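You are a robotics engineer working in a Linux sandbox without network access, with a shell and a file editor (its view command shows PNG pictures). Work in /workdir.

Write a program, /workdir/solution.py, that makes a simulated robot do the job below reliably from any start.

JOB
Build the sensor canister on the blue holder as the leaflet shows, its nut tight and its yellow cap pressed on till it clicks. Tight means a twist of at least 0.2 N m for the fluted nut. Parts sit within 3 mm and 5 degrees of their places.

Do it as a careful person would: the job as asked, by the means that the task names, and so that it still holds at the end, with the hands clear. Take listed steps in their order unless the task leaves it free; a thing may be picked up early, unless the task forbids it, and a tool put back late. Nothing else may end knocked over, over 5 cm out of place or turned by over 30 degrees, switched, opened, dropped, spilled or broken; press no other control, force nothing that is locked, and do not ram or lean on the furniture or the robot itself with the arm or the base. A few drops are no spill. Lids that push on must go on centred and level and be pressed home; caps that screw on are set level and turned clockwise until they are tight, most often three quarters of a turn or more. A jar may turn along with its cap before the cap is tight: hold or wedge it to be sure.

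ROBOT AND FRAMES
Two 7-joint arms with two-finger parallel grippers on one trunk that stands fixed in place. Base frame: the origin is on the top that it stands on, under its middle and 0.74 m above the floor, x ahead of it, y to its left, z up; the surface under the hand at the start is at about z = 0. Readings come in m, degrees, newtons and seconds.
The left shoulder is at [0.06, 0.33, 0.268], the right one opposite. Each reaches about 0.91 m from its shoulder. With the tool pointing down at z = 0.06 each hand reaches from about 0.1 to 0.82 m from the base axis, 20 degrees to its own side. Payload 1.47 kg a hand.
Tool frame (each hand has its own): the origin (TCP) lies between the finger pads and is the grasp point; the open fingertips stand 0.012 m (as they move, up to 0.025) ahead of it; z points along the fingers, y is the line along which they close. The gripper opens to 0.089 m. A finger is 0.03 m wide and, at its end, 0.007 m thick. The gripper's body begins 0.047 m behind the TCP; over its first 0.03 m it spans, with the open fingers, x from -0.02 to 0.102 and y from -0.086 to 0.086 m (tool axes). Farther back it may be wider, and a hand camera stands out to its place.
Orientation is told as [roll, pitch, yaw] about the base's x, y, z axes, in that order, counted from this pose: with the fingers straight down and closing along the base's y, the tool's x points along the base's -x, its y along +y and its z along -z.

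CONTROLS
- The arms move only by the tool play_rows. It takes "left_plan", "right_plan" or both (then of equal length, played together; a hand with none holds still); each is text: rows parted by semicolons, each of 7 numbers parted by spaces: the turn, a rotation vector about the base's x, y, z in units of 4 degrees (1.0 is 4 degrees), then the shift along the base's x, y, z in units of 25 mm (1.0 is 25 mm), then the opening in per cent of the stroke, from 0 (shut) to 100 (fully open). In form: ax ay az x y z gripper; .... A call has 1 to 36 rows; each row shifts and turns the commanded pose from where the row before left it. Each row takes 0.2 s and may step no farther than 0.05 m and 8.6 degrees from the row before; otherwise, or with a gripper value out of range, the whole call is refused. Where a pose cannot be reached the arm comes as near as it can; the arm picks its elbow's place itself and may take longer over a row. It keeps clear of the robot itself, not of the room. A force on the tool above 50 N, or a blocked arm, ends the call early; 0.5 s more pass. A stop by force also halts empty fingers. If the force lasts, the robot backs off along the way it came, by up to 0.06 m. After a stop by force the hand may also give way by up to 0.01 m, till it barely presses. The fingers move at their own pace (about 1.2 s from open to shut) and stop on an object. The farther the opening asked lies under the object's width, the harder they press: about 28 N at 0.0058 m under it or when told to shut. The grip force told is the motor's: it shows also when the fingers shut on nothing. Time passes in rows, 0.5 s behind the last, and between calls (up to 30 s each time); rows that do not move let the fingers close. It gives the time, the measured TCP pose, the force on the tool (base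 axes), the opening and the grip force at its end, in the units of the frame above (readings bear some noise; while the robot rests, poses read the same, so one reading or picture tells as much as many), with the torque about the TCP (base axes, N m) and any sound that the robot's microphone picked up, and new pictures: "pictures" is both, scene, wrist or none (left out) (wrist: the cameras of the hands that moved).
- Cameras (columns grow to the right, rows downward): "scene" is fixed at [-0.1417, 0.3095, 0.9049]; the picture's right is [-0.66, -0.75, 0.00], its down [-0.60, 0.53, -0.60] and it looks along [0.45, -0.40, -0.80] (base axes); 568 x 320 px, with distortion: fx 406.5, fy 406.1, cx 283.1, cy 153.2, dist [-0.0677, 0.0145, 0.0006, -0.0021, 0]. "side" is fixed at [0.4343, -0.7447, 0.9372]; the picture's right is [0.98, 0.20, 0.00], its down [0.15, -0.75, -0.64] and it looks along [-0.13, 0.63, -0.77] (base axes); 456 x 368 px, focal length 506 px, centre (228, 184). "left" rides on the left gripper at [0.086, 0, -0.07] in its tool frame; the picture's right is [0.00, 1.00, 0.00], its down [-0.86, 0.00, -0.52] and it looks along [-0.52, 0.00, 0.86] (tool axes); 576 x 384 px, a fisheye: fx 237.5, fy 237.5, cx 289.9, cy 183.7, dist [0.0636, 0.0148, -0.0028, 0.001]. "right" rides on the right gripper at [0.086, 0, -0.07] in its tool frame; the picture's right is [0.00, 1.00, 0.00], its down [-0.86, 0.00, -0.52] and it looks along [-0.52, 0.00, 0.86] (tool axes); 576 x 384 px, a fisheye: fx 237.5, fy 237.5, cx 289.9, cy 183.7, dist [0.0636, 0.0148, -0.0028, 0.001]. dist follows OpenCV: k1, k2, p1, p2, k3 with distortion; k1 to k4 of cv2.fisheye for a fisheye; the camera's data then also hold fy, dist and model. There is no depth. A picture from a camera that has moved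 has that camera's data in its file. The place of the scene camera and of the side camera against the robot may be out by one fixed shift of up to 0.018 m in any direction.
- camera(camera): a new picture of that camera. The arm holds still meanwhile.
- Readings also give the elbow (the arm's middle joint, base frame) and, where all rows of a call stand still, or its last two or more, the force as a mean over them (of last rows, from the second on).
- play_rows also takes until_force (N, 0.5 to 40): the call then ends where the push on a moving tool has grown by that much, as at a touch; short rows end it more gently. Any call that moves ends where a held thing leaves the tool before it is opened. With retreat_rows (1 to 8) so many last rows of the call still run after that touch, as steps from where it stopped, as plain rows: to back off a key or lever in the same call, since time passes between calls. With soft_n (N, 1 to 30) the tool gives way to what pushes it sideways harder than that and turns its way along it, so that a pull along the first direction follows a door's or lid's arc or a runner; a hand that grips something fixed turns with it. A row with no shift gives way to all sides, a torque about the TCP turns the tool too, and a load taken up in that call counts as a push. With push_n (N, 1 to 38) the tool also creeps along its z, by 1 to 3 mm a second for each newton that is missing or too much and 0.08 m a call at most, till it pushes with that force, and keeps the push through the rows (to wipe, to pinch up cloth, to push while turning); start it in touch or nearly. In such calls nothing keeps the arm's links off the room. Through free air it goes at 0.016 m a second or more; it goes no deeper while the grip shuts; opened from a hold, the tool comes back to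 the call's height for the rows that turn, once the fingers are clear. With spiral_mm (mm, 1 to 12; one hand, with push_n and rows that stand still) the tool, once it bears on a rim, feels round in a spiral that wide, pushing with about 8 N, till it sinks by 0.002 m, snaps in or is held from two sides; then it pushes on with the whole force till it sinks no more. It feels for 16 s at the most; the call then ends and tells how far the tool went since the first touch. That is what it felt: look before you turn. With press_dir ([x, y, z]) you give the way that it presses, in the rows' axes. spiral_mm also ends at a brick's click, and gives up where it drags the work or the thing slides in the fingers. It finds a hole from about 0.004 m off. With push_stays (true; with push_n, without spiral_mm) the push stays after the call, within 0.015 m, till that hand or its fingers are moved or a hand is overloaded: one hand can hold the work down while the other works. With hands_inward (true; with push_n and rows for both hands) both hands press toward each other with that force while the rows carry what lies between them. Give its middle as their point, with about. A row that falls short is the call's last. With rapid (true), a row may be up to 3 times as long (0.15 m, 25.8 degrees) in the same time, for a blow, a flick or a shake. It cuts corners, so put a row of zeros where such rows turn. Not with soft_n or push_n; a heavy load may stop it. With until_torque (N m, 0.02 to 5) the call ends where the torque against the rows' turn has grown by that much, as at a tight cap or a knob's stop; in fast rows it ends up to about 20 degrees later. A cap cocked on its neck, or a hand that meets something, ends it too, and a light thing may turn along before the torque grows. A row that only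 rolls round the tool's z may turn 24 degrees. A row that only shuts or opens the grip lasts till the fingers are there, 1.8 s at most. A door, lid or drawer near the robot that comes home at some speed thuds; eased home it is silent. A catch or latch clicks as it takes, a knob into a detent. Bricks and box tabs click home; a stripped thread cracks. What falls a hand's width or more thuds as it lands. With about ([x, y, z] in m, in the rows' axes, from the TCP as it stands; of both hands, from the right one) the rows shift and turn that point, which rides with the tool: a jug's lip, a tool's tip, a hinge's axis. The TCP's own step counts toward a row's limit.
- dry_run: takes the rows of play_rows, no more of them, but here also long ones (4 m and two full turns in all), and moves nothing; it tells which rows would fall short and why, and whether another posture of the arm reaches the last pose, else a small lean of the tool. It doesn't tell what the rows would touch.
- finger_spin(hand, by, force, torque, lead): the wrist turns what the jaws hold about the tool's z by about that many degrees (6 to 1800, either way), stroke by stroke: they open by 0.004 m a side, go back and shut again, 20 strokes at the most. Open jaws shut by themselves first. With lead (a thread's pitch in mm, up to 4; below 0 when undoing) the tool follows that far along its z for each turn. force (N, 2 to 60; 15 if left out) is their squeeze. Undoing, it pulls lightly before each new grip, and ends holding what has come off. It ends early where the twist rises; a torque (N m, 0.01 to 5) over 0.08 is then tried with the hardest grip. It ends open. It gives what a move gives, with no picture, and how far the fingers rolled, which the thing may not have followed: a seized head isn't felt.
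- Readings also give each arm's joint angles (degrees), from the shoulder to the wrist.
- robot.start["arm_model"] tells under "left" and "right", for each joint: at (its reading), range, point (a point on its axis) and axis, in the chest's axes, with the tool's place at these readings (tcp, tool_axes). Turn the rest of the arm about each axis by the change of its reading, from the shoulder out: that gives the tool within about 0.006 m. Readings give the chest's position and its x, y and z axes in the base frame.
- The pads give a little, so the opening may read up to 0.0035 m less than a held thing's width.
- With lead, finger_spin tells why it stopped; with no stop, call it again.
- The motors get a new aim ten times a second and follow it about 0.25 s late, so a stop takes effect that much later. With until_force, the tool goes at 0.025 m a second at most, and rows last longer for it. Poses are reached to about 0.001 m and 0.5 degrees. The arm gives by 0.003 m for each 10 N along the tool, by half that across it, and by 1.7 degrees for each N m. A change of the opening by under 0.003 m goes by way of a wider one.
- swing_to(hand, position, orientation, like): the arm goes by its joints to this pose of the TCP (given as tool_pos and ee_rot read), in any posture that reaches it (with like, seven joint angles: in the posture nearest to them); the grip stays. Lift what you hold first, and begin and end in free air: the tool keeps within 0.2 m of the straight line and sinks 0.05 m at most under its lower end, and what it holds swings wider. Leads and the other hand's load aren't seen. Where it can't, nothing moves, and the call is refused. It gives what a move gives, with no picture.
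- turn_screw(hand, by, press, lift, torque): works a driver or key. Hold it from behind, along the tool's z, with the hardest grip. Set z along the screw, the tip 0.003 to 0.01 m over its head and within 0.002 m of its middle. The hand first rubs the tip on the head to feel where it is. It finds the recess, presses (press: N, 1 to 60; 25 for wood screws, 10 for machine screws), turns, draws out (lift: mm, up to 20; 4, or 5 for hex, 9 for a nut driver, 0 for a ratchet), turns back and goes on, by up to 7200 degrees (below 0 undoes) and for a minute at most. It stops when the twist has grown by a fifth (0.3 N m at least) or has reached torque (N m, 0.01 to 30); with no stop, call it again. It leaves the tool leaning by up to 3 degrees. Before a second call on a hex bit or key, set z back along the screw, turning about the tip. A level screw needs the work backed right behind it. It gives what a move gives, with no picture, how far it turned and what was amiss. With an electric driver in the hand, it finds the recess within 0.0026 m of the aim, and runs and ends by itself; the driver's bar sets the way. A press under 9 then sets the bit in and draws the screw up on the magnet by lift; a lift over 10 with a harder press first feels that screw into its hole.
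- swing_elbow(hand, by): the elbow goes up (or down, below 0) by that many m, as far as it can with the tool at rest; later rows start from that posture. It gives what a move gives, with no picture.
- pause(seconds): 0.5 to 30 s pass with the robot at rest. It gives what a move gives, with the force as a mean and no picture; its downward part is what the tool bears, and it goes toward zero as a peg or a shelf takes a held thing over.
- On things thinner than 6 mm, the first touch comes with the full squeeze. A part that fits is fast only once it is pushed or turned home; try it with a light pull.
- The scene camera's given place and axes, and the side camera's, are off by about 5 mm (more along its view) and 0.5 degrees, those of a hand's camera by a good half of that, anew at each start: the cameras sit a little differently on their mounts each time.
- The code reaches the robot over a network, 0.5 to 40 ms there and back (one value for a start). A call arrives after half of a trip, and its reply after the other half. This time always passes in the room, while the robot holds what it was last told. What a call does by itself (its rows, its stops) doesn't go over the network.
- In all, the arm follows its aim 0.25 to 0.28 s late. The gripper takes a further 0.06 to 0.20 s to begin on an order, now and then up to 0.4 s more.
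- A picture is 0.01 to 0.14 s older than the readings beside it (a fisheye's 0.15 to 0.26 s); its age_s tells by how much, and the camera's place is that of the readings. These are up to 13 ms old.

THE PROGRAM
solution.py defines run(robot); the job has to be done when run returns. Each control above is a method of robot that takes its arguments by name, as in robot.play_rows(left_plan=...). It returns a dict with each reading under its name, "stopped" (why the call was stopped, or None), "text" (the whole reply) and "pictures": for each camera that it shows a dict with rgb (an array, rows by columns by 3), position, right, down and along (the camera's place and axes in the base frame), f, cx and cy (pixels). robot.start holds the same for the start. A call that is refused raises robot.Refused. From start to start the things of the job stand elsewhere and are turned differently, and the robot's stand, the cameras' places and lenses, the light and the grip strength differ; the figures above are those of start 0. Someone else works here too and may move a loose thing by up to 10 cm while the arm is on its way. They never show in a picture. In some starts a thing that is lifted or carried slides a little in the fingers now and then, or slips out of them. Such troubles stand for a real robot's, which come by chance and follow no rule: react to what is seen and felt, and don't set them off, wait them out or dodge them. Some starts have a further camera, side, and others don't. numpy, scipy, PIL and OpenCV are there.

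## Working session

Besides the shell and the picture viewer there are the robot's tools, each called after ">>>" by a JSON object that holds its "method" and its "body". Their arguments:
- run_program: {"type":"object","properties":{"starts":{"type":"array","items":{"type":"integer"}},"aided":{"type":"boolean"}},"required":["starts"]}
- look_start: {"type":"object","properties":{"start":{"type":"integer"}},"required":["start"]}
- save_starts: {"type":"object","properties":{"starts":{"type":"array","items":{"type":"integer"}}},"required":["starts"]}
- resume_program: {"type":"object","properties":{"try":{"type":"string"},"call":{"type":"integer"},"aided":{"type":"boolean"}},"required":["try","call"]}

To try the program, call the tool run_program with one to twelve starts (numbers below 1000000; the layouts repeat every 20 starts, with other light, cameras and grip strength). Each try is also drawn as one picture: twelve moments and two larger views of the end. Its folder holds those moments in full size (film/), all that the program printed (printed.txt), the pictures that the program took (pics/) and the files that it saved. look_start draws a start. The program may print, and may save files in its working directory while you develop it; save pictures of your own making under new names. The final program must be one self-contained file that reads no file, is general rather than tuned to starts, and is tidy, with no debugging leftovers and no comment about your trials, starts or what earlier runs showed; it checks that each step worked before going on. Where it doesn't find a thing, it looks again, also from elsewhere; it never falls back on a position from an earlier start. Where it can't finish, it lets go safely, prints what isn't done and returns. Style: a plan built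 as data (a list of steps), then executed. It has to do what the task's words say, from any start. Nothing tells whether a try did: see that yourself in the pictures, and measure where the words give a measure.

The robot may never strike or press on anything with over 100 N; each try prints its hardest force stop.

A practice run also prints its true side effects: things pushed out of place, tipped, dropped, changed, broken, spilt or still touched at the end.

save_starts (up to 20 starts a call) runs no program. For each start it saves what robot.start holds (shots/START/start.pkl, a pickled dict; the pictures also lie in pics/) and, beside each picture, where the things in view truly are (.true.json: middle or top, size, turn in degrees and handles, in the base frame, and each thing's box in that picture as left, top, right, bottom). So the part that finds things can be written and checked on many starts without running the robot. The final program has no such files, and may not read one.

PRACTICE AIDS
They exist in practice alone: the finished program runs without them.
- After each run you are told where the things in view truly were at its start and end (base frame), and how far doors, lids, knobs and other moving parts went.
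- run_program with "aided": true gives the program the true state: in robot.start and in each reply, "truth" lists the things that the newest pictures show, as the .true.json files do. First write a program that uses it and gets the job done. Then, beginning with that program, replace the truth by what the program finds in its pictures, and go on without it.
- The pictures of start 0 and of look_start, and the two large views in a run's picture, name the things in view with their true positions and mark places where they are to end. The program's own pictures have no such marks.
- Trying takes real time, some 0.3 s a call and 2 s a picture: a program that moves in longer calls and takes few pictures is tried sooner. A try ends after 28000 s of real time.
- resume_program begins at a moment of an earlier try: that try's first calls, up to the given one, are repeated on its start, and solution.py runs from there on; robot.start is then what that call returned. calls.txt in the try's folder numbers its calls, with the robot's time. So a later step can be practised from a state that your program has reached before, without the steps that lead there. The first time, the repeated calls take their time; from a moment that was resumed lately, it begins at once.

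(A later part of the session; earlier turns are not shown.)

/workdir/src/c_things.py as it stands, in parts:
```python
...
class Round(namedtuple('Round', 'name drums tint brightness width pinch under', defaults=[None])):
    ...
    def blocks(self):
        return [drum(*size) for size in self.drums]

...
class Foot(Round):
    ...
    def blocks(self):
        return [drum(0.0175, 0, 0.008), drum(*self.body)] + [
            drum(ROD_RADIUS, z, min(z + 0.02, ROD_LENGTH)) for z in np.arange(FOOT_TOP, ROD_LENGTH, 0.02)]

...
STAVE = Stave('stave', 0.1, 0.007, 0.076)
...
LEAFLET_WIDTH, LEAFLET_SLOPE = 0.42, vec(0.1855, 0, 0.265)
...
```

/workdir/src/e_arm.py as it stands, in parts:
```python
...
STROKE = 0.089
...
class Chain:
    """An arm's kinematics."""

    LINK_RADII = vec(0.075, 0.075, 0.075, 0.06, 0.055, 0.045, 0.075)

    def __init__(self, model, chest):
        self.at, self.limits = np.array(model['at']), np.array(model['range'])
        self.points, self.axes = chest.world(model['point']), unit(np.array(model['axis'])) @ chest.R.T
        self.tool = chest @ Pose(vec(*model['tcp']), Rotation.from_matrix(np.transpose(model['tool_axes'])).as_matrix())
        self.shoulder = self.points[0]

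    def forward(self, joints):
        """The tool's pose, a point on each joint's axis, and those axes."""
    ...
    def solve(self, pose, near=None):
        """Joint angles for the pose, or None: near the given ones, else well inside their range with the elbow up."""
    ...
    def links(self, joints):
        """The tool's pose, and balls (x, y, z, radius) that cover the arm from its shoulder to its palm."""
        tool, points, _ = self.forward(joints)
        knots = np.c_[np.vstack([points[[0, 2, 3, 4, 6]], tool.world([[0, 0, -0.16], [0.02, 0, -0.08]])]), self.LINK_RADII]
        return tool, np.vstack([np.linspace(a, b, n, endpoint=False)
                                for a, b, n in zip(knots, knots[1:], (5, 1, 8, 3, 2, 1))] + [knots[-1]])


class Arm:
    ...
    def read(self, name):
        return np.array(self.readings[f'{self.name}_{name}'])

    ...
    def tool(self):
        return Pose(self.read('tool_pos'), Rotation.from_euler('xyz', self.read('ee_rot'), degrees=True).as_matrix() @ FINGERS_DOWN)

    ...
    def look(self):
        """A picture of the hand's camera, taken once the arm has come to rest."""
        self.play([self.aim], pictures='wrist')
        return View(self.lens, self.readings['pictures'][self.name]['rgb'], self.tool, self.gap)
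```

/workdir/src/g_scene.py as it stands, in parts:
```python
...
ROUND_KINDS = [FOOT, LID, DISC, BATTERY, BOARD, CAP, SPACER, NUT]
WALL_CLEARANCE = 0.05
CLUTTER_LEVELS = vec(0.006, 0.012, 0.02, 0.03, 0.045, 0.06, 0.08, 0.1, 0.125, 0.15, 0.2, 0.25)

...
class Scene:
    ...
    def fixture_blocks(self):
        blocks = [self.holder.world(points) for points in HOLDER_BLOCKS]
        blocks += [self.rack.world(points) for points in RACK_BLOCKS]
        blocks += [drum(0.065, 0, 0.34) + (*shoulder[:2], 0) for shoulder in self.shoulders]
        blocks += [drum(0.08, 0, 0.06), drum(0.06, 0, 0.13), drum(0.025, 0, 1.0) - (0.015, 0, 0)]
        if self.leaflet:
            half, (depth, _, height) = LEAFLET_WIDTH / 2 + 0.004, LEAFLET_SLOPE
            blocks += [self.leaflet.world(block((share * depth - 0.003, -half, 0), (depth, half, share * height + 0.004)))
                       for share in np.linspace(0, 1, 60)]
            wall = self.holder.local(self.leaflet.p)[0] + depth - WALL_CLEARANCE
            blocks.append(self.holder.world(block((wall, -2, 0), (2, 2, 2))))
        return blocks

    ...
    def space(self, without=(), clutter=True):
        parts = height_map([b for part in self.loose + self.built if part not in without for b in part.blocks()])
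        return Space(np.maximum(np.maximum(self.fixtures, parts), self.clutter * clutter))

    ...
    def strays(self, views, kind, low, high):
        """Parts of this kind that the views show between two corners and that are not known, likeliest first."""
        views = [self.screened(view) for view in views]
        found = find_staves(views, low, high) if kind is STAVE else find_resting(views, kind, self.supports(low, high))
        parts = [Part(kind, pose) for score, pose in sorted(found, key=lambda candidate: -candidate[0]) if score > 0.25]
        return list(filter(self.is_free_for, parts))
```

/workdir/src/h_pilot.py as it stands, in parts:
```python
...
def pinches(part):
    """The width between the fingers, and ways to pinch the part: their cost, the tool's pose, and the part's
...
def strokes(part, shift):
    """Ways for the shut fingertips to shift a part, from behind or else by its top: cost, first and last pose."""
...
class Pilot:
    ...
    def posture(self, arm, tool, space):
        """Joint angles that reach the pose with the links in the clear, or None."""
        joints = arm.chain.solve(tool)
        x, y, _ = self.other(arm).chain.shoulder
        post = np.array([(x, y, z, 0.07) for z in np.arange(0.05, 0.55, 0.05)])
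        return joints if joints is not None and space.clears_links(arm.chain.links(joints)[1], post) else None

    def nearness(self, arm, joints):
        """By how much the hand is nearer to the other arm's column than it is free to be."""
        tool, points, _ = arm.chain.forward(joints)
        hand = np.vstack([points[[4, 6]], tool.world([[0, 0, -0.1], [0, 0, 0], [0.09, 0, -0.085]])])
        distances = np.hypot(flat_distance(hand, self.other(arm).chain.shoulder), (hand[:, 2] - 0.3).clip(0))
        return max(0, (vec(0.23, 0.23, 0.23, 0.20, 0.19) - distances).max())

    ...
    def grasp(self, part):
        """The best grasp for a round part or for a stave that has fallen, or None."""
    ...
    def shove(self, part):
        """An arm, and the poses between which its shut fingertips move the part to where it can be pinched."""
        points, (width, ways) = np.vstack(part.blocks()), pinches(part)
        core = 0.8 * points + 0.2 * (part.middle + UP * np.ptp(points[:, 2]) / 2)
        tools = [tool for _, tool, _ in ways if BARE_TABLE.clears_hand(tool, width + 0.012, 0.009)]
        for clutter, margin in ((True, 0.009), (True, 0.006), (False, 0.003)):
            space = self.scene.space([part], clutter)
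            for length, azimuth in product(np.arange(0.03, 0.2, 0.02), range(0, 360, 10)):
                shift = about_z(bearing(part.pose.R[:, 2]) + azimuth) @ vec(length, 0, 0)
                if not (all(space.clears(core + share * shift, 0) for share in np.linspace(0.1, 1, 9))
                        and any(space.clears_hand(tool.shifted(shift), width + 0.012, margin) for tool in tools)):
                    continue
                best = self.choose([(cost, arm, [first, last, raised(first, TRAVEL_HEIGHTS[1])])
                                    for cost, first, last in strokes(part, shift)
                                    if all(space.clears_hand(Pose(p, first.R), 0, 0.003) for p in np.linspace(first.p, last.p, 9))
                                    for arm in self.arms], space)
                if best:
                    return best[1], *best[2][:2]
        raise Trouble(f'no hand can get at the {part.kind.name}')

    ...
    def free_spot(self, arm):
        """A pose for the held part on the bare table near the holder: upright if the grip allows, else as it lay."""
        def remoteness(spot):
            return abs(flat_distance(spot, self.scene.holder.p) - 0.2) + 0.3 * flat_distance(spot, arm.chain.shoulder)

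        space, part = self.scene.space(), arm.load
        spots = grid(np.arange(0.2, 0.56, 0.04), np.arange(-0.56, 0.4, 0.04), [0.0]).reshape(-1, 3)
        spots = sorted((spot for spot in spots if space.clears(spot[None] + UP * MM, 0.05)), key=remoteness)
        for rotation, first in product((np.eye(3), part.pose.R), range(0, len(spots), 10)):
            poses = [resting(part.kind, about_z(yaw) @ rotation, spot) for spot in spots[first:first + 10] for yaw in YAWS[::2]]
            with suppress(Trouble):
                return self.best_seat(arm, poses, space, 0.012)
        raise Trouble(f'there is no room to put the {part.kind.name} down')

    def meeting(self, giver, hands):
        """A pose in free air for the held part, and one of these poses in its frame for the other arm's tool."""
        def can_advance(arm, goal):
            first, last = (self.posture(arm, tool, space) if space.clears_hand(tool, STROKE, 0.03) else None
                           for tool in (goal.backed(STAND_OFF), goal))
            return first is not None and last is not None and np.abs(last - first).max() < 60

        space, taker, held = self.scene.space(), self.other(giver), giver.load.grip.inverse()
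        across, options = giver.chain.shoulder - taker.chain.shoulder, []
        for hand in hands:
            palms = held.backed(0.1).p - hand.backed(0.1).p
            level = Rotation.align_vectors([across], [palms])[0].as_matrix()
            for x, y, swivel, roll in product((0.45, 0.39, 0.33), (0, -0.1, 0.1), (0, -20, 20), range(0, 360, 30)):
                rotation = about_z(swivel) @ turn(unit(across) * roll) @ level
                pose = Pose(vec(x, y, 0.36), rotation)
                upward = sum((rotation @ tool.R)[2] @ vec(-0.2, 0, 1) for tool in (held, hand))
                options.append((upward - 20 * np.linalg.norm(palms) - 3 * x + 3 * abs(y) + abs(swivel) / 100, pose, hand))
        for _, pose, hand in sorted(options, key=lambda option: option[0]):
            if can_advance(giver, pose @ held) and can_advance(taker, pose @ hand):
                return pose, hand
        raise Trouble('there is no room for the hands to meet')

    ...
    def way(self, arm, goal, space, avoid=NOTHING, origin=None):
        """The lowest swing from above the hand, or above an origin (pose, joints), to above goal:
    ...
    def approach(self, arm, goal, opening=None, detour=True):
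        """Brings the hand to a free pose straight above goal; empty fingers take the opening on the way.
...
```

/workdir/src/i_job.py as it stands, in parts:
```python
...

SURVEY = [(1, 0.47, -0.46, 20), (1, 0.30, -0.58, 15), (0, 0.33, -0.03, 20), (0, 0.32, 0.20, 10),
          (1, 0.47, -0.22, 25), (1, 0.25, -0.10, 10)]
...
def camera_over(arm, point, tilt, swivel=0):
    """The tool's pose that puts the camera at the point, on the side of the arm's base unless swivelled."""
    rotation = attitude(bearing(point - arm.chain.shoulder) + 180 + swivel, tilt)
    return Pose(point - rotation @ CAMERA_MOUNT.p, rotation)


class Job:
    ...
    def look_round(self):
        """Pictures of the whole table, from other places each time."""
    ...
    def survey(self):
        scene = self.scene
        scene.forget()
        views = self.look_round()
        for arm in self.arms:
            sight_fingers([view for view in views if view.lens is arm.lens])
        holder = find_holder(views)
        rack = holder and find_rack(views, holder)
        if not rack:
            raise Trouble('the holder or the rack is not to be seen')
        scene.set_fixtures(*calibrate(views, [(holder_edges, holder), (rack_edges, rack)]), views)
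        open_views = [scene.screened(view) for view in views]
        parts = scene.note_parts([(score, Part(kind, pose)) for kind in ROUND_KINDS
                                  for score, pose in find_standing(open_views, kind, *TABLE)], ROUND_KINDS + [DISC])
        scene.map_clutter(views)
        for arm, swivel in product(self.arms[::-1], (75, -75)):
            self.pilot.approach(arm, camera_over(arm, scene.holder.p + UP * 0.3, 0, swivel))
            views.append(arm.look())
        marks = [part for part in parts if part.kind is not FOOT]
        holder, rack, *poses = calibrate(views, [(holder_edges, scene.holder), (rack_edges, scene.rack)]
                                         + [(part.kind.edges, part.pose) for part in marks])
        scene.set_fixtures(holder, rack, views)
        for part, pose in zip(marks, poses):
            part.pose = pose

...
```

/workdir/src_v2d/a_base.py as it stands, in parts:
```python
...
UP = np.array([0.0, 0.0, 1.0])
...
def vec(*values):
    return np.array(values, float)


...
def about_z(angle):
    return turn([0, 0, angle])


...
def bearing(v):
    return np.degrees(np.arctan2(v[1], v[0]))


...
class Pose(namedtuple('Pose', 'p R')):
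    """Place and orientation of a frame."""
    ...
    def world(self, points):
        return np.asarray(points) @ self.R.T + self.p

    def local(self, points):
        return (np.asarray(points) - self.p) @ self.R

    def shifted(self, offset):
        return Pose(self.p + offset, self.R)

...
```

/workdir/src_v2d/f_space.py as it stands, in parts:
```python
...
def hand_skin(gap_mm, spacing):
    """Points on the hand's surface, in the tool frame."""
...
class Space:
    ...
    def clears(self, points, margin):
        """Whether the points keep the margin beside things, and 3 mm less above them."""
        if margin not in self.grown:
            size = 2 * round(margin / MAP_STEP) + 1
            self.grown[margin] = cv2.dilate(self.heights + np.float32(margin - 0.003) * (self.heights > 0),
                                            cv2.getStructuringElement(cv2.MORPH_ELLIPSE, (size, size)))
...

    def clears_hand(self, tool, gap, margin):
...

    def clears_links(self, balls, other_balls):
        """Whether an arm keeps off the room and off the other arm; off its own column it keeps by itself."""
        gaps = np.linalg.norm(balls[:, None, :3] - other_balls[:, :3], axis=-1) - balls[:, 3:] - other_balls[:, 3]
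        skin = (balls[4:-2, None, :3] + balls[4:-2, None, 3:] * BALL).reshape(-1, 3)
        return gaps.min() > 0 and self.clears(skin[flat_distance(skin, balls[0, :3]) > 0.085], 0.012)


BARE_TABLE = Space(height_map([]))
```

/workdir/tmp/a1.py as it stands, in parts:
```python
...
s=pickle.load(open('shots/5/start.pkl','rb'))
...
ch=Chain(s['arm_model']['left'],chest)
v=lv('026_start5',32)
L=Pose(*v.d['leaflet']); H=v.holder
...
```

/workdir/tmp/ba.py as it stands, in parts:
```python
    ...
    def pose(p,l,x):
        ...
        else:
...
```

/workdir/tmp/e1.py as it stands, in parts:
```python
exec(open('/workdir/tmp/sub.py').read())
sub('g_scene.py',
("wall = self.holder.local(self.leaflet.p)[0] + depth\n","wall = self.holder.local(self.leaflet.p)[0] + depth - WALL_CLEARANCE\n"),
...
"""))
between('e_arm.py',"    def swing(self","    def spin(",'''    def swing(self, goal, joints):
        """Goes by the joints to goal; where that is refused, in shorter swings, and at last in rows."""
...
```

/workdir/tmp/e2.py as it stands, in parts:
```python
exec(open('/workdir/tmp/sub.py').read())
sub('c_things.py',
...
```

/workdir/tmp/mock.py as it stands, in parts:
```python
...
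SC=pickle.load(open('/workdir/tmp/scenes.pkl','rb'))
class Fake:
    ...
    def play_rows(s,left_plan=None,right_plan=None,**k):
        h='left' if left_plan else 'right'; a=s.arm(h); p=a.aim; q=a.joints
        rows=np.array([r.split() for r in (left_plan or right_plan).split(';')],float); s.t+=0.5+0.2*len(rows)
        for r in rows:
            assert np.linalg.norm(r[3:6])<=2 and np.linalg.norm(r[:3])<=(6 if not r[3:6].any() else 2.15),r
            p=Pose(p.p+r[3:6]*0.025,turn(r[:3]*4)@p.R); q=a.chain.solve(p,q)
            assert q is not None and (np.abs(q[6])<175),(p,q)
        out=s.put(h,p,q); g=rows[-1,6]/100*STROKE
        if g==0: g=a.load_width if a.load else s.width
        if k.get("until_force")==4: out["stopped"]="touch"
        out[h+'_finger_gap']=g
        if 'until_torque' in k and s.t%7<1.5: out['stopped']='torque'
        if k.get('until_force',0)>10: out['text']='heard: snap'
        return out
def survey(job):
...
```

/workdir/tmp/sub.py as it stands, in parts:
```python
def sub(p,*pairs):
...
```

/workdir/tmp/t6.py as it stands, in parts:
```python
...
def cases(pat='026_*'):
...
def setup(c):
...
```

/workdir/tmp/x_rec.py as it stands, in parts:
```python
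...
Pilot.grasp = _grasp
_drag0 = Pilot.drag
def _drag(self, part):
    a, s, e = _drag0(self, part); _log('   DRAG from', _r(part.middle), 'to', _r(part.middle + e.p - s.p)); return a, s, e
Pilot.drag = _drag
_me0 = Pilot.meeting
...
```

```bash
cd /workdir; sed -i 's/if k.get("until_force")==4: out\["stopped"\]="touch"/pass/' tmp/mock.py; (python tmp/mock.py > tmp/o1.txt 2>&1 & M2=tmp/mock_flip.py python tmp/mock.py > tmp/o2.txt 2>&1; wait); sed -E 's/ (~[lr])//g' tmp/o1.txt | cut -c1-170; cut -c1-200 tmp/o2.txt
```

```text
0 sim 476 cpu 23.3 Lfoo Ldis Ldis Lspa-8' Lbat Lboa Lsta Lsta Rsta Rsta Rsta Rsta Rlid Rnut Rcap-16
1 sim 483 cpu 26.2 Lfoo Ldis Ldis' Lspa Lbat Lboa Lsta Lsta Lsta Lsta Lsta Rsta Rlid-8 Rnut-24 Rcap-8
2 sim 483 cpu 32.1 Lfoo Ldis Ldis Rspa Lbat Lboa' Lsta Rsta Rsta Rsta Rsta Rsta Rlid-16 Rnut-16 Rcap
3 sim 469 cpu 30.6 Lfoo Ldis Ldis Lspa' Lbat Lboa Lsta Lsta Rsta Rsta Rsta Rsta Rlid-8 Rnut-32 Rcap-16
4 sim 490 cpu 21.8 Lfoo Ldis+8 Ldis Lspa Lbat Lboa Lsta Lsta Rsta Rsta Rsta Rsta Rlid-8' Rnut Rcap
5 sim 461 cpu 21.9 Rfoo-16 Rdis Rdis+8 Rspa Rbat Rboa Rsta Rsta Rsta Rsta Rsta Rsta Rlid Rnut' Rcap-16
6 sim 485 cpu 12.8 Lfoo-16 Ldis Ldis Lspa Lbat Lboa Lsta Lsta Lsta Lsta Lsta Rsta Rlid Rnut Rcap
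7 sim 483 cpu 14.4 Lfoo Ldis Rdis Rspa Rbat Rboa-8 Rsta Rsta Rsta Rsta Rsta Rsta Rlid Rnut Rcap
8 sim 476 cpu 14.9 Lfoo Ldis+8 Ldis Lspa Lbat Lboa Lsta Lsta Rsta Rsta Rsta Rsta Rlid-16 Rnut Rcap-8
9 sim 468 cpu 19.3 Lfoo Ldis-8' Ldis Lspa Lbat Lboa Lsta Rsta Rsta Rsta Rsta Rsta Rlid-16 Lnut Rcap
10 sim 468 cpu 28.7 Lfoo Ldis Ldis Rspa-16 Lbat Lboa-8 Lsta Lsta Lsta Lsta Rsta Rsta Rlid Rnut Rcap-16
11 sim 462 cpu 18.0 Lfoo Ldis Rdis-16 Rspa Rbat Rboa Rsta Rsta Rsta Rsta Rsta Rsta Rlid Rnut Rcap
12 sim 476 cpu 16.0 Lfoo Rdis Rdis Rspa Rbat Rboa Rsta Rsta Rsta Rsta Rsta Rsta Rlid Rnut Rcap
13 sim 456 cpu 30.1 Lfoo Ldis Ldis+16 Rspa+16' Rbat Rboa Rsta Rsta Rsta Rsta Rsta Rsta Rlid-8' Rnut-24 Rcap-24
14 sim 469 cpu 19.6 Lfoo Ldis Ldis Lspa Lbat Lboa Lsta Rsta Rsta Rsta Rsta Rsta Rlid' Rnut-16 Rcap-32
15 sim 484 cpu 21.5 Lfoo Ldis+16 Ldis Lspa Lbat Lboa Lsta Rsta Rsta Rsta Rsta Rsta Rlid-16 Rnut-16 Rcap
16 sim 464 cpu 14.2 Rfoo Rdis Rdis Rspa Rbat Rboa Rsta Rsta Rsta Rsta Rsta Rsta Rlid Rnut Rcap
17 sim 470 cpu 17.3 Lfoo-16 Rdis Rdis Rspa Rbat Rboa Rsta Rsta Rsta Rsta Rsta Rsta Rlid-8 Rnut Rcap
find the holder, the rack and the parts: the left arm finds no way
find the holder, the rack and the parts: the left arm finds no way
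find the holder, the rack and the parts: the left arm finds no way
find the holder, the rack and the parts: the left arm finds no way
find the holder, the rack and the parts: the left arm finds no way
find the holder, the rack and the parts: the left arm finds no way
find the holder, the rack and the parts: the left arm finds no way
find the holder, the rack and the parts: the left arm finds no way
Not done: find the holder, the rack and the parts; set the foot into the holder; thread on the first ballast disc; thread on the second ballast disc; thread on the spacer
18 sim 65 cpu 6.7
19 sim 484 cpu 16.5 Lfoo Ldis Ldis Lspa Lbat Lboa Lsta Lsta Lsta Lsta Rsta Rsta Rlid Rnut+24 Rcap
0 sim 411 cpu 21.2 Lboa_ Rsta_! Rsta_ Rsta_ Lsta_' Rsta_' Rsta_' Rcap_-16
1 sim 408 cpu 23.6 Lboa_ Rsta_! Rsta_-8 Lsta_ Rsta_ [and could pinch it] D[  7. -29.][ 75. -29.] Rsta_' Lsta_' Rcap_-16
2 sim 424 cpu 22.5 Lboa_' Rsta_! Lsta_ Rsta_! Rsta_+16 [and could pinch it] D[-110.   -2.][ 23. 122.] Lsta_' Rsta_ Lcap_
3 sim 415 cpu 19.2 Lboa_ Rsta_! Lsta_ [and could pinch it] D[41.  7.][ 14. 121.] Rsta_' Rsta_ Lsta_ Rsta_ Rcap_-16
4 sim 406 cpu 16.5 Lboa_ Rsta_! Rsta_ Lsta_ Rsta_ Rsta_ Lsta_ Rcap_
5 sim 429 cpu 31.6 Lboa_ Rsta_-8' Rsta_ Rsta_ Rsta_+8 Rsta_+8 Rsta_ Rcap_-16'
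6 sim 401 cpu 12.2 Lboa_ Rsta_+8' Rsta_ Lsta_ Rsta_ Lsta_ Rsta_ Rcap_
7 sim 431 cpu 26.7 Lboa_' Rsta_! Rsta_ Rsta_' Rsta_ Rsta_' Rsta_ Rcap_
8 sim 400 cpu 13.8 Lboa_ Rsta_! Rsta_-8 Lsta_-8 Rsta_ Rsta_! Rsta_ Lcap_
9 sim 411 cpu 20.0 Lboa_ Rsta_! Rsta_+8 Rsta_-16 Rsta_+8 Rsta_+8 Rsta_-16' Rcap_
10 sim 421 cpu 24.6 Rboa_ Rsta_! Rsta_+8 Rsta_' Rsta_+8 Rsta_ Rsta_-8 Rcap_-16
11 sim 439 cpu 27.4 Lboa_ Rsta_+8' Rsta_-8' Rsta_ Rsta_-8' Rsta_-8 Rsta_+8 Rcap_
12 sim 429 cpu 27.8 Lboa_ Rsta_! Rsta_-16' Rsta_ Rsta_+8 Rsta_-8 Rsta_' Rcap_
13 sim 445 cpu 27.6 Lboa_ Rsta_! Rsta_' Rsta_ [and could pinch it] D[-15.  26.][90. 72.] Rsta_' Rsta_ [and could pinch it] D[ -3. -42.][ 69. -46.] Rsta_ Rcap_-24
14 sim 409 cpu 14.8 Lboa_ Rsta_! Rsta_ Rsta_-8' Rsta_-8' Rsta_-16' Rsta_+8 Rcap_-32
15 sim 416 cpu 14.7 Lboa_ Rsta_! Rsta_ Rsta_' [and could pinch it] D[-8. 29.][-74.  21.] Rsta_' Rsta_ Lsta_ Rcap_
16 sim 436 cpu 24.3 Lboa_ Rsta_! Rsta_+8 Rsta_ Rsta_+16' Rsta_ Rsta_ Rcap_
17 sim 411 cpu 12.8 Lboa_ Rsta_! Rsta_ Rsta_ Rsta_ Rsta_ Lsta_ Rcap_
Traceback (most recent call last):
  File "/workdir/tmp/mock.py", line 69, in <module>
    r=Fake(n); r.n=n; t0=time.time(); run(r); print(n,'sim %.0f cpu %.1f'%(r.t,time.time()-t0),' '.join(r.log))
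                                      ~~~^^^
  File "<string>", line 2, in run
  File "/workdir/tmp/mock.py", line 35, in survey
    for swivel in (75,-75): job.pilot.approach(arm,camera_over(arm,sc.holder.p+UP*0.3,0,swivel))
                            ~~~~~~~~~~~~~~~~~~^^^^^^^^^^^^^^^^^^^^^^^^^^^^^^^^^^^^^^^^^^^^^^^^^^
  File "/workdir/src/h_pilot.py", line 362, in approach
    raise Trouble(f'the {arm.name} arm finds no way')
Trouble: the left arm finds no way
```

```bash
cd /workdir; cat > tmp/m2.py <<'E'
def run(robot):
    job=Job(robot)
    try: survey(job)
    except Trouble as t: _p(t)
    sc=job.scene; P=job.pilot; arm=job.arms[0]; sp=sc.space()
    _p('holder',sc.holder.p,sc.holder.yaw,'J',arm.joints)
    wall=sc.holder.local(sc.leaflet.p)[0]+LEAFLET_SLOPE[0]
    for sw in (75,-75,60,-60,45,-45):
        g=camera_over(arm,sc.holder.p+UP*0.3,0,sw); j=arm.chain.solve(g)
        t,b=arm.chain.links(j)
        _p(sw,g.p,j,'near',P.nearness(arm,j),'posture',P.posture(arm,g,sp) is not None,'hand',sp.clears_hand(g,STROKE,0.004),'wall gap',(wall-sc.holder.local(b[:,:3])[:,0]).round(3)[10:], P.way(arm,g,sp) is not None)
    t,b=arm.chain.links(arm.joints); _p('now',(wall-sc.holder.local(b[:,:3])[:,0]).round(3), sp.clears_hand(t,STROKE,0.004))
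E
M2=tmp/m2.py python tmp/mock.py 18; cat > tmp/m3.py <<'E'
def run(robot):
    job=Job(robot); d=SC[robot.n]; job.look_round(); H,L=Pose(*d['holder']),Pose(*d['leaflet']); wall=H.local(L.p)[0]+LEAFLET_SLOPE[0]
    out=[]
    for index,x,y,tilt in SURVEY:
        arm=job.arms[index]; g=camera_over(arm,vec(x,y,.43),tilt); t,b=arm.chain.links(arm.chain.solve(g))
        out.append(((wall-H.local(b[:,:3])[:,0]).min(), (wall-H.local(t.world(hand_skin(89,.01)))[:,0]).min()))
    _p(robot.n,'yaw %.0f'%H.yaw,'shoulder %.0f'%(1000*(wall-H.local(job.arms[0].chain.shoulder)[0])),(np.array(out)*1000).round().astype(int).tolist())
print=lambda *a:None
E
M2=tmp/m3.py python tmp/mock.py | grep yaw
```

```text
the left arm finds no way
holder [ 0.36 -0.14  0.  ] 45.0 J [ 26.59 -60.72   0.   143.69  -0.    87.04  -0.  ]
75 [ 0.28 -0.16  0.23] [ 66.26  12.97   0.   100.44   0.    66.6   83.88] near 0 posture True hand True wall gap [0.31 0.33 0.34 0.36 0.38 0.39 0.39 0.4  0.4  0.4  0.39] False
-75 [ 0.42 -0.07  0.23] [ 48.5   12.97   0.   100.43   0.    66.6  -83.88] near 0 posture True hand True wall gap [0.23 0.23 0.23 0.23 0.24 0.24 0.24 0.24 0.24 0.24 0.26] False
60 [ 0.27 -0.14  0.23] [ 65.68   8.79   0.   105.92   0.    65.29  68.29] near 0 posture True hand True wall gap [0.3  0.32 0.33 0.35 0.36 0.37 0.38 0.39 0.39 0.39 0.38] False
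-60 [ 0.4  -0.06  0.23] [ 49.08   8.79   0.   105.91   0.    65.3  -68.3 ] near 0 posture True hand True wall gap [0.23 0.23 0.23 0.24 0.24 0.24 0.24 0.24 0.24 0.24 0.26] False
45 [ 0.27 -0.12  0.23] [ 64.41   5.12   0.   110.53   0.    64.36  52.03] near 0 posture True hand True wall gap [0.29 0.3  0.32 0.33 0.35 0.36 0.36 0.37 0.37 0.37 0.36] False
-45 [ 0.38 -0.05  0.23] [ 50.35   5.12   0.   110.52   0.    64.36 -52.04] near 0 posture True hand True wall gap [0.23 0.23 0.24 0.24 0.25 0.25 0.25 0.25 0.25 0.25 0.27] False
now [0.21 0.22 0.24 0.26 0.27 0.29 0.28 0.27 0.26 0.24 0.23 0.22 0.2  0.19 0.18 0.17 0.16 0.15 0.15 0.15 0.14] False
18 sim 26 cpu 2.2 ~l ~lTraceback (most recent call last):
  File "/workdir/tmp/mock.py", line 69, in <module>
    r=Fake(n); r.n=n; t0=time.time(); run(r); print(n,'sim %.0f cpu %.1f'%(r.t,time.time()-t0),' '.join(r.log))
                                              ~~~~~^^^^^^^^^^^^^^^^^^^^^^^^^^^^^^^^^^^^^^^^^^^^^^^^^^^^^^^^^^^^
  File "/workdir/tmp/mock.py", line 67, in print
    if 'is built' not in str(a[0]): _p(" ".join(map(str,a))[:520],flush=True)
                                    ~~^^^^^^^^^^^^^^^^^^^^^^^^^^^^^^^^^^^^^^^
TypeError: <lambda>() got an unexpected keyword argument 'flush'
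```

```bash
cd /workdir; cat >> tmp/a1.py <<'E'
print('----')
for h in ('left','right'):
    c=Chain(s['arm_model'][h],chest); t,p,a=c.forward(np.array([0,-30,-3,120,42,101,-55.])); print(h,t.local(p[4:])*1000)
wall=H.local(L.p)[0]+LEAFLET_SLOPE[0]
for J in ([0,-30,-3,120,42,101,-55],[0,-31,-3,119,42,101,-48],[1,-29,-2,119,39,100,-56]):
    t,p,a=ch.forward(np.array(J,float))
    print([round(1000*(wall-H.local(t.world([0,0,-z]))[0])) for z in (.16,.2,.23,.25,.27)], 'wrist',round(1000*(wall-H.local(p[4])[0])),'j6 axis.n',(a[5]@H.R[:,0]).round(2))
E
python tmp/a1.py | sed -n '/----/,$p'
```

```text
----
left [[ -43.59   62.24 -246.81]
 [ -43.59   62.24 -246.81]
 [   0.     -0.01 -149.8 ]]
right [[ -43.48  -62.21 -246.8 ]
 [ -43.48  -62.21 -246.8 ]
 [   0.1     0.01 -149.8 ]]
[70, 46, 29, 17, 5] wrist 67 j6 axis.n 0.49
[74, 51, 33, 22, 10] wrist 72 j6 axis.n 0.51
[72, 50, 33, 21, 10] wrist 71 j6 axis.n 0.53
```

```bash
cd /workdir; cat > tmp/e3.py <<'E'
exec(open('/workdir/tmp/sub.py').read())
sub('g_scene.py',(" + depth - WALL_CLEARANCE\n"," + depth\n"),("WALL_CLEARANCE = 0.05\n",""))
sub('e_arm.py',("vec(0.075, 0.075, 0.075, 0.06, 0.055, 0.045, 0.075)","vec(0.075, 0.075, 0.075, 0.07, 0.055, 0.045, 0.075)"),
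("""        knots = np.c_[np.vstack([points[[0, 2, 3, 4, 6]], tool.world([[0, 0, -0.16], [0.02, 0, -0.08]])]), self.LINK_RADII]
""","""        hand = tool.world([[0, 0, -0.22], [0, 0, -0.15], [0.02, 0, -0.08]])
        knots = np.c_[np.vstack([points[[0, 2, 3, 4]], hand]), self.LINK_RADII]
"""),("(5, 1, 8, 3, 2, 1)","(5, 1, 8, 2, 2, 1)"))
sub('f_space.py',("> 0.085], 0.012)","> 0.085], 0.024)"))
E
python tmp/e3.py; (python tmp/mock.py > tmp/o1.txt 2>&1 & M2=tmp/mock_flip.py python tmp/mock.py > tmp/o2.txt 2>&1; wait); sed -E 's/ (~[lr])//g; s/ cpu [0-9.]+//; s/ Rsta/r/g; s/ Lsta/l/g' tmp/o1.txt | cut -c1-170; grep -E "\[|rror|Troub" tmp/o2.txt | sed -E 's/ [RL]sta_[-+0-9!]*'"'"'?//g' | cut -c1-200; wc -l tmp/o2.txt;  sed -i 's/^print=lambda \*a:None/_q=1/' tmp/m3.py; M2=tmp/m3.py python tmp/mock.py | grep yaw
```

```text
0 sim 508 Lfoo Ldis Ldis Lspa-8' Lbat Lboallrrrr Llid Lnut Rcap-16
1 sim 477 Rfoo Rdis Rdis Rspa Rbat Rboarrrrrr Rlid-8 Rnut-24 Rcap-16
2 sim 483 Lfoo Ldis Ldis Rspa Lbat Lboa'lrrrrr Rlid-16 Rnut-16 Rcap
3 sim 454 Lfoo Ldis Ldis Lspa' Lbat Lboallrrrr Rlid-8 Rnut-32 Rcap-16
4 sim 506 Lfoo Ldis-8 Ldis Lspa Lbat Lboallrrrr Rlid-8' Rnut Rcap
5 sim 482 Rfoo-16 Rdis Rdis+8 Rspa Rbat Rboarrrrrr Rlid Rnut' Rcap-16
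6 sim 485 Lfoo-16 Ldis Ldis Lspa Lbat Lboalllllr Rlid Rnut Rcap
7 sim 475 Lfoo Ldis Rdis Rspa Rbat Rboa-8rrrrrr Rlid Rnut Rcap
8 sim 476 Lfoo Ldis+16 Ldis Lspa Lbat Lboallrrrr Rlid Rnut Rcap-8
9 sim 460 Lfoo Ldis-8' Ldis Lspa Lbat Lboalrrrrr Rlid-16 Lnut Rcap
10 sim 468 Lfoo Ldis Ldis Rspa-16 Lbat Lboa-8llllrr Rlid Rnut Rcap-16
11 sim 462 Lfoo Ldis Rdis-24 Rspa Rbat Rboarrrrrr Rlid Rnut Rcap
12 sim 476 Lfoo Rdis Rdis Rspa Rbat Rboarrrrrr Rlid Rnut Rcap
13 sim 456 Lfoo Ldis Ldis+16 Rspa+16' Rbat Rboarrrrrr Rlid-8' Rnut-24 Rcap-24
14 sim 469 Lfoo-8 Ldis Ldis Lspa Lbat Lboalrrrrr Llid' Rnut-16 Rcap-32
15 sim 485 Lfoo Ldis-16 Ldis Lspa Lbat Lboalrrrrr Rlid-16 Rnut-16 Rcap
16 sim 505 Rfoo Rdis Rdis Rspa Rbat Rboarrrrrr Rlid Rnut Rcap
17 sim 456 Lfoo-16 Rdis Rdis Rspa Rbat Rboarrrrrr Rlid-8 Rnut Rcap
thread on the second ballast disc: the ballast disc lay where no hand could pinch it
Traceback (most recent call last):
  File "/workdir/tmp/mock.py", line 69, in <module>
    r=Fake(n); r.n=n; t0=time.time(); run(r); print(n,'sim %.0f cpu %.1f'%(r.t,time.time()-t0),' '.join(r.log))
                                      ~~~^^^
  File "/workdir/src/i_job.py", line 402, in run
    if not job.carry_out(step):
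           ~~~~~~~~~~~~~^^^^^^
  File "/workdir/src/i_job.py", line 361, in carry_out
    step.action(self, *step.arguments)
    ~~~~~~~~~~~^^^^^^^^^^^^^^^^^^^^^^^
  File "/workdir/src/i_job.py", line 289, in thread_on
    arm, floor = self.fetch(kind), max(height, LOWEST_ON_ROD)
                 ~~~~~~~~~~^^^^^^
  File "/workdir/src/i_job.py", line 170, in fetch
    part = self.loose_parts(kind)[0]
           ~~~~~~~~~~~~~~~~^^^^^^
  File "/workdir/src/i_job.py", line 85, in loose_parts
    self.search(kind)
    ~~~~~~~~~~~^^^^^^
  File "/workdir/src/i_job.py", line 72, in search
    for stray in self.scene.strays(views, kind, *region)[:2]:
                 ~~~~~~~~~~~~~~~~~^^^^^^^^^^^^^^^^^^^^^^
  File "/workdir/src/g_scene.py", line 109, in strays
    views = [self.screened(view) for view in views]
             ~~~~~~~~~~~~~^^^^^^
  File "/workdir/src/g_scene.py", line 84, in screened
    return view.without(blocks)
           ^^^^^^^^^^^^
AttributeError: 'FV' object has no attribute 'without'
1 sim 411 cpu 28.0 Lboa_ [and could pinch it] D[  7. -29.][ 75. -29.] Rcap_-16
2 sim 420 cpu 25.0 Lboa_' [and could pinch it] D[-110.   -2.][ 23. 122.] Lcap_
3 sim 424 cpu 27.2 Lboa_ [and could pinch it] D[41.  7.][ 14. 121.] Rcap_+16
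13 sim 437 cpu 36.3 Lboa_ [and could pinch it] D[-15.  26.][90. 72.] [and could pinch it] D[ -3. -42.][ 69. -46.] Rcap_-24
15 sim 427 cpu 16.7 Lboa_ [and could pinch it] D[-8. 29.][-74.  21.] Rcap_
18 sim 387 cpu 37.1 Lboa_ [ the hands to meet] Lcap_-8'
20 tmp/o2.txt
Still running in the background as job /tmp/bash_jobs.1000/16066be340a1 (pid 8921).
```

```bash
cd /workdir; kill -- -$(cat /tmp/bash_jobs.1000/16066be340a1/pid) 2>/dev/null; sed -i 's/> 0.085\], 0.024)/> 0.097], 0.024)/' src/f_space.py; sed -i 's/product((0.45, 0.39, 0.33), (0, -0.1, 0.1), (0, -20, 20), range(0, 360, 30))/product((0.45, 0.39, 0.33), (0, -0.1, 0.1, -0.2, 0.2), (0, -20, 20, -40, 40), range(0, 360, 30))/' src/h_pilot.py; (timeout 500 python tmp/mock.py 18 19 > tmp/o1.txt 2>&1 & M2=tmp/mock_flip.py timeout 500 python tmp/mock.py 18 > tmp/o2.txt 2>&1; wait); tail -3 tmp/o1.txt tmp/o2.txt | cut -c1-250
```

```text
tail: option used in invalid context -- 3
```

```bash
cd /workdir; cat tmp/o1.txt tmp/o2.txt | tail -n 8 | cut -c1-250; tail -n 20 /tmp/bash_jobs.1000/16066be340a1/stdout | cut -c1-150
```

```text
18 sim 468 cpu 23.4 Lfoo Ldis Rdis-32 ~r Rspa ~l Lbat ~l Lboa Rsta ~r Rsta Rsta Rsta Rsta Rsta Rlid Rnut Rcap+8'
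19 sim 498 cpu 22.9 Lfoo Ldis Ldis Lspa Lbat Lboa Lsta Lsta Lsta Lsta Rsta ~r Rsta Rlid Rnut+24 Rcap
18 sim 417 cpu 27.9 Lboa_ Rsta_! Rsta_+8 Rsta_ Rsta_ Rsta_ Rsta_ Lcap_-8'
0 yaw 0 shoulder 647 [[300, 210], [453, 379], [416, 344], [447, 357], [299, 212], [500, 429]]
1 yaw 0 shoulder 645 [[298, 209], [452, 377], [415, 343], [445, 356], [298, 211], [498, 427]]
2 yaw 0 shoulder 602 [[255, 166], [409, 334], [372, 300], [402, 313], [255, 168], [455, 384]]
3 yaw 0 shoulder 640 [[292, 203], [446, 371], [409, 337], [440, 350], [292, 205], [492, 421]]
4 yaw 0 shoulder 648 [[300, 211], [454, 379], [417, 345], [447, 358], [300, 213], [500, 429]]
5 yaw 45 shoulder 253 [[552, 471], [715, 634], [231, 214], [182, 98], [407, 325], [489, 396]]
6 yaw 0 shoulder 628 [[281, 192], [435, 360], [398, 326], [428, 339], [281, 194], [481, 410]]
7 yaw 45 shoulder 233 [[532, 452], [695, 615], [211, 194], [162, 78], [388, 306], [469, 376]]
8 yaw 0 shoulder 631 [[284, 194], [437, 363], [400, 328], [431, 341], [283, 196], [484, 413]]
9 yaw 0 shoulder 616 [[268, 179], [422, 348], [385, 313], [416, 326], [268, 181], [468, 397]]
10 yaw 0 shoulder 607 [[260, 171], [414, 339], [377, 305], [407, 318], [259, 173], [460, 389]]
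11 yaw 45 shoulder 221 [[520, 440], [683, 603], [199, 182], [151, 67], [376, 294], [458, 364]]
12 yaw 45 shoulder 240 [[539, 459], [702, 622], [218, 201], [170, 86], [395, 313], [476, 383]]
13 yaw 0 shoulder 564 [[217, 128], [371, 296], [334, 262], [364, 275], [217, 130], [417, 346]]
14 yaw 0 shoulder 614 [[267, 178], [420, 346], [384, 311], [414, 325], [266, 180], [467, 396]]
15 yaw 0 shoulder 642 [[295, 206], [448, 374], [412, 339], [442, 353], [294, 208], [495, 424]]
16 yaw 45 shoulder 253 [[551, 471], [715, 634], [230, 213], [182, 98], [407, 325], [488, 395]]
17 yaw 0 shoulder 642 [[295, 206], [448, 374], [412, 339], [442, 353], [294, 208], [495, 424]]
18 yaw 45 shoulder 208 [[507, 427], [670, 590], [186, 169], [137, 53], [363, 281], [444, 351]]
19 yaw 0 shoulder 606 [[258, 169], [411, 337], [375, 302], [405, 316], [257, 171], [458, 387]]
```

```bash
cd /workdir; cat > tmp/e4.py <<'E'
exec(open('/workdir/tmp/sub.py').read())
sub('i_job.py',("(0, 0.32, 0.20, 10)","(0, 0.28, 0.18, 10)"),
("""            self.pilot.approach(arm, camera_over(arm, scene.holder.p + UP * 0.3, 0, swivel))
            views.append(arm.look())
""","""            with suppress(Trouble):
                self.pilot.approach(arm, camera_over(arm, scene.holder.p + UP * 0.3, 0, swivel))
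                views.append(arm.look())
"""))
E
python tmp/e4.py; cat > tmp/m4.py <<'E'
exec(open('/workdir/tmp/t6.py').read().split("if __name__")[0].split('\n',1)[1])
def run(robot):
    job=Job(robot); survey(job); V,sc,region,T=setup(cases()[53]); p=sc.strays(V,STAVE,*region)[0]
    sc.loose.append(p); job.scene=job.pilot.scene=sc
    _p(sc.rack.local(p.middle), sc.rack.local(sc.leaflet.p), sc.leaflet.local(p.middle)*1000, sc.rack.R.T@p.pose.R[:,2]); _p(job.pilot.grasp(p)); t0=time.time()
    try: a,f,l=job.pilot.shove(p); _p(a.name,sc.rack.local(f.p)*1000,sc.rack.local(l.p)*1000,sc.rack.R.T@f.R)
    except Trouble as t: _p(t)
    _p(time.time()-t0)
E
M2=tmp/m4.py python tmp/mock.py 18
```

```text
[ 0.06 -0.    0.  ] [0.08 0.16 0.  ] [ -13.75 -165.01    4.47] [-0.03 -1.    0.02]
None
no hand can get at the stave
0.6826996803283691
18 sim 36 cpu 5.1 
```

```bash
cd /workdir; sed -i 's/product(np.arange(0.03, 0.2, 0.02), range(0, 360, 10)):/product(np.arange(0.03, 0.2, 0.02), [*range(0, 360, 10), -2, 2, 178, 182]):/' src/h_pilot.py; cat >> tmp/m4.py <<'E'
    points=np.vstack(p.blocks()); core = 0.8 * points + 0.2 * (p.middle + UP * np.ptp(points[:, 2]) / 2); sp=sc.space([p],False)
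    width,ways=pinches(p); tools = [tool for _, tool, _ in ways if BARE_TABLE.clears_hand(tool, width + 0.012, 0.009)]
    for az in (0,2,-2,178,180,182):
        shift=about_z(bearing(p.pose.R[:, 2]) + az) @ vec(0.17, 0, 0)
        S=list(strokes(p,shift))
        _p(az,[int(sp.clears(core+s*shift,0)) for s in np.linspace(0,1,9)],sum(sp.clears_hand(t.shifted(shift),width+.012,.003) for t in tools),[(round(c,1)) for c,f,l in S if all(sp.clears_hand(Pose(q,f.R),0,0.003) for q in np.linspace(f.p,l.p,9))])
E
M2=tmp/m4.py python tmp/mock.py 18
```

```text
[ 0.06 -0.    0.  ] [0.08 0.16 0.  ] [ -13.75 -165.01    4.47] [-0.03 -1.    0.02]
None
no hand can get at the stave
0.5696086883544922
0 [0, 0, 0, 0, 0, 0, 1, 1, 1] 146 []
2 [0, 0, 0, 0, 0, 1, 1, 1, 1] 146 []
-2 [0, 0, 0, 0, 0, 0, 1, 1, 1] 146 []
178 [0, 1, 1, 1, 0, 0, 0, 0, 0] 0 []
180 [0, 0, 1, 1, 1, 1, 1, 0, 1] 0 []
182 [0, 0, 0, 1, 1, 1, 1, 1, 1] 0 []
18 sim 36 cpu 4.6 
```

```bash
cd /workdir; sed -i 's/\[\*range(0, 360, 10), -2, 2, 178, 182\]/range(0, 360, 10)/' src/h_pilot.py; sed -i 's/_drag0 = Pilot.drag/_drag0 = Pilot.shove/; s/^Pilot.drag = _drag/Pilot.shove = _drag/' tmp/x_rec.py; rm -rf src_v2e; cp -r src src_v2e; ./build.sh dev; python -c "import ast;ast.parse(open('solution.py').read())"; python -m pyflakes solution.py 2>/dev/null | head
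```

```text
2123 solution.py
```

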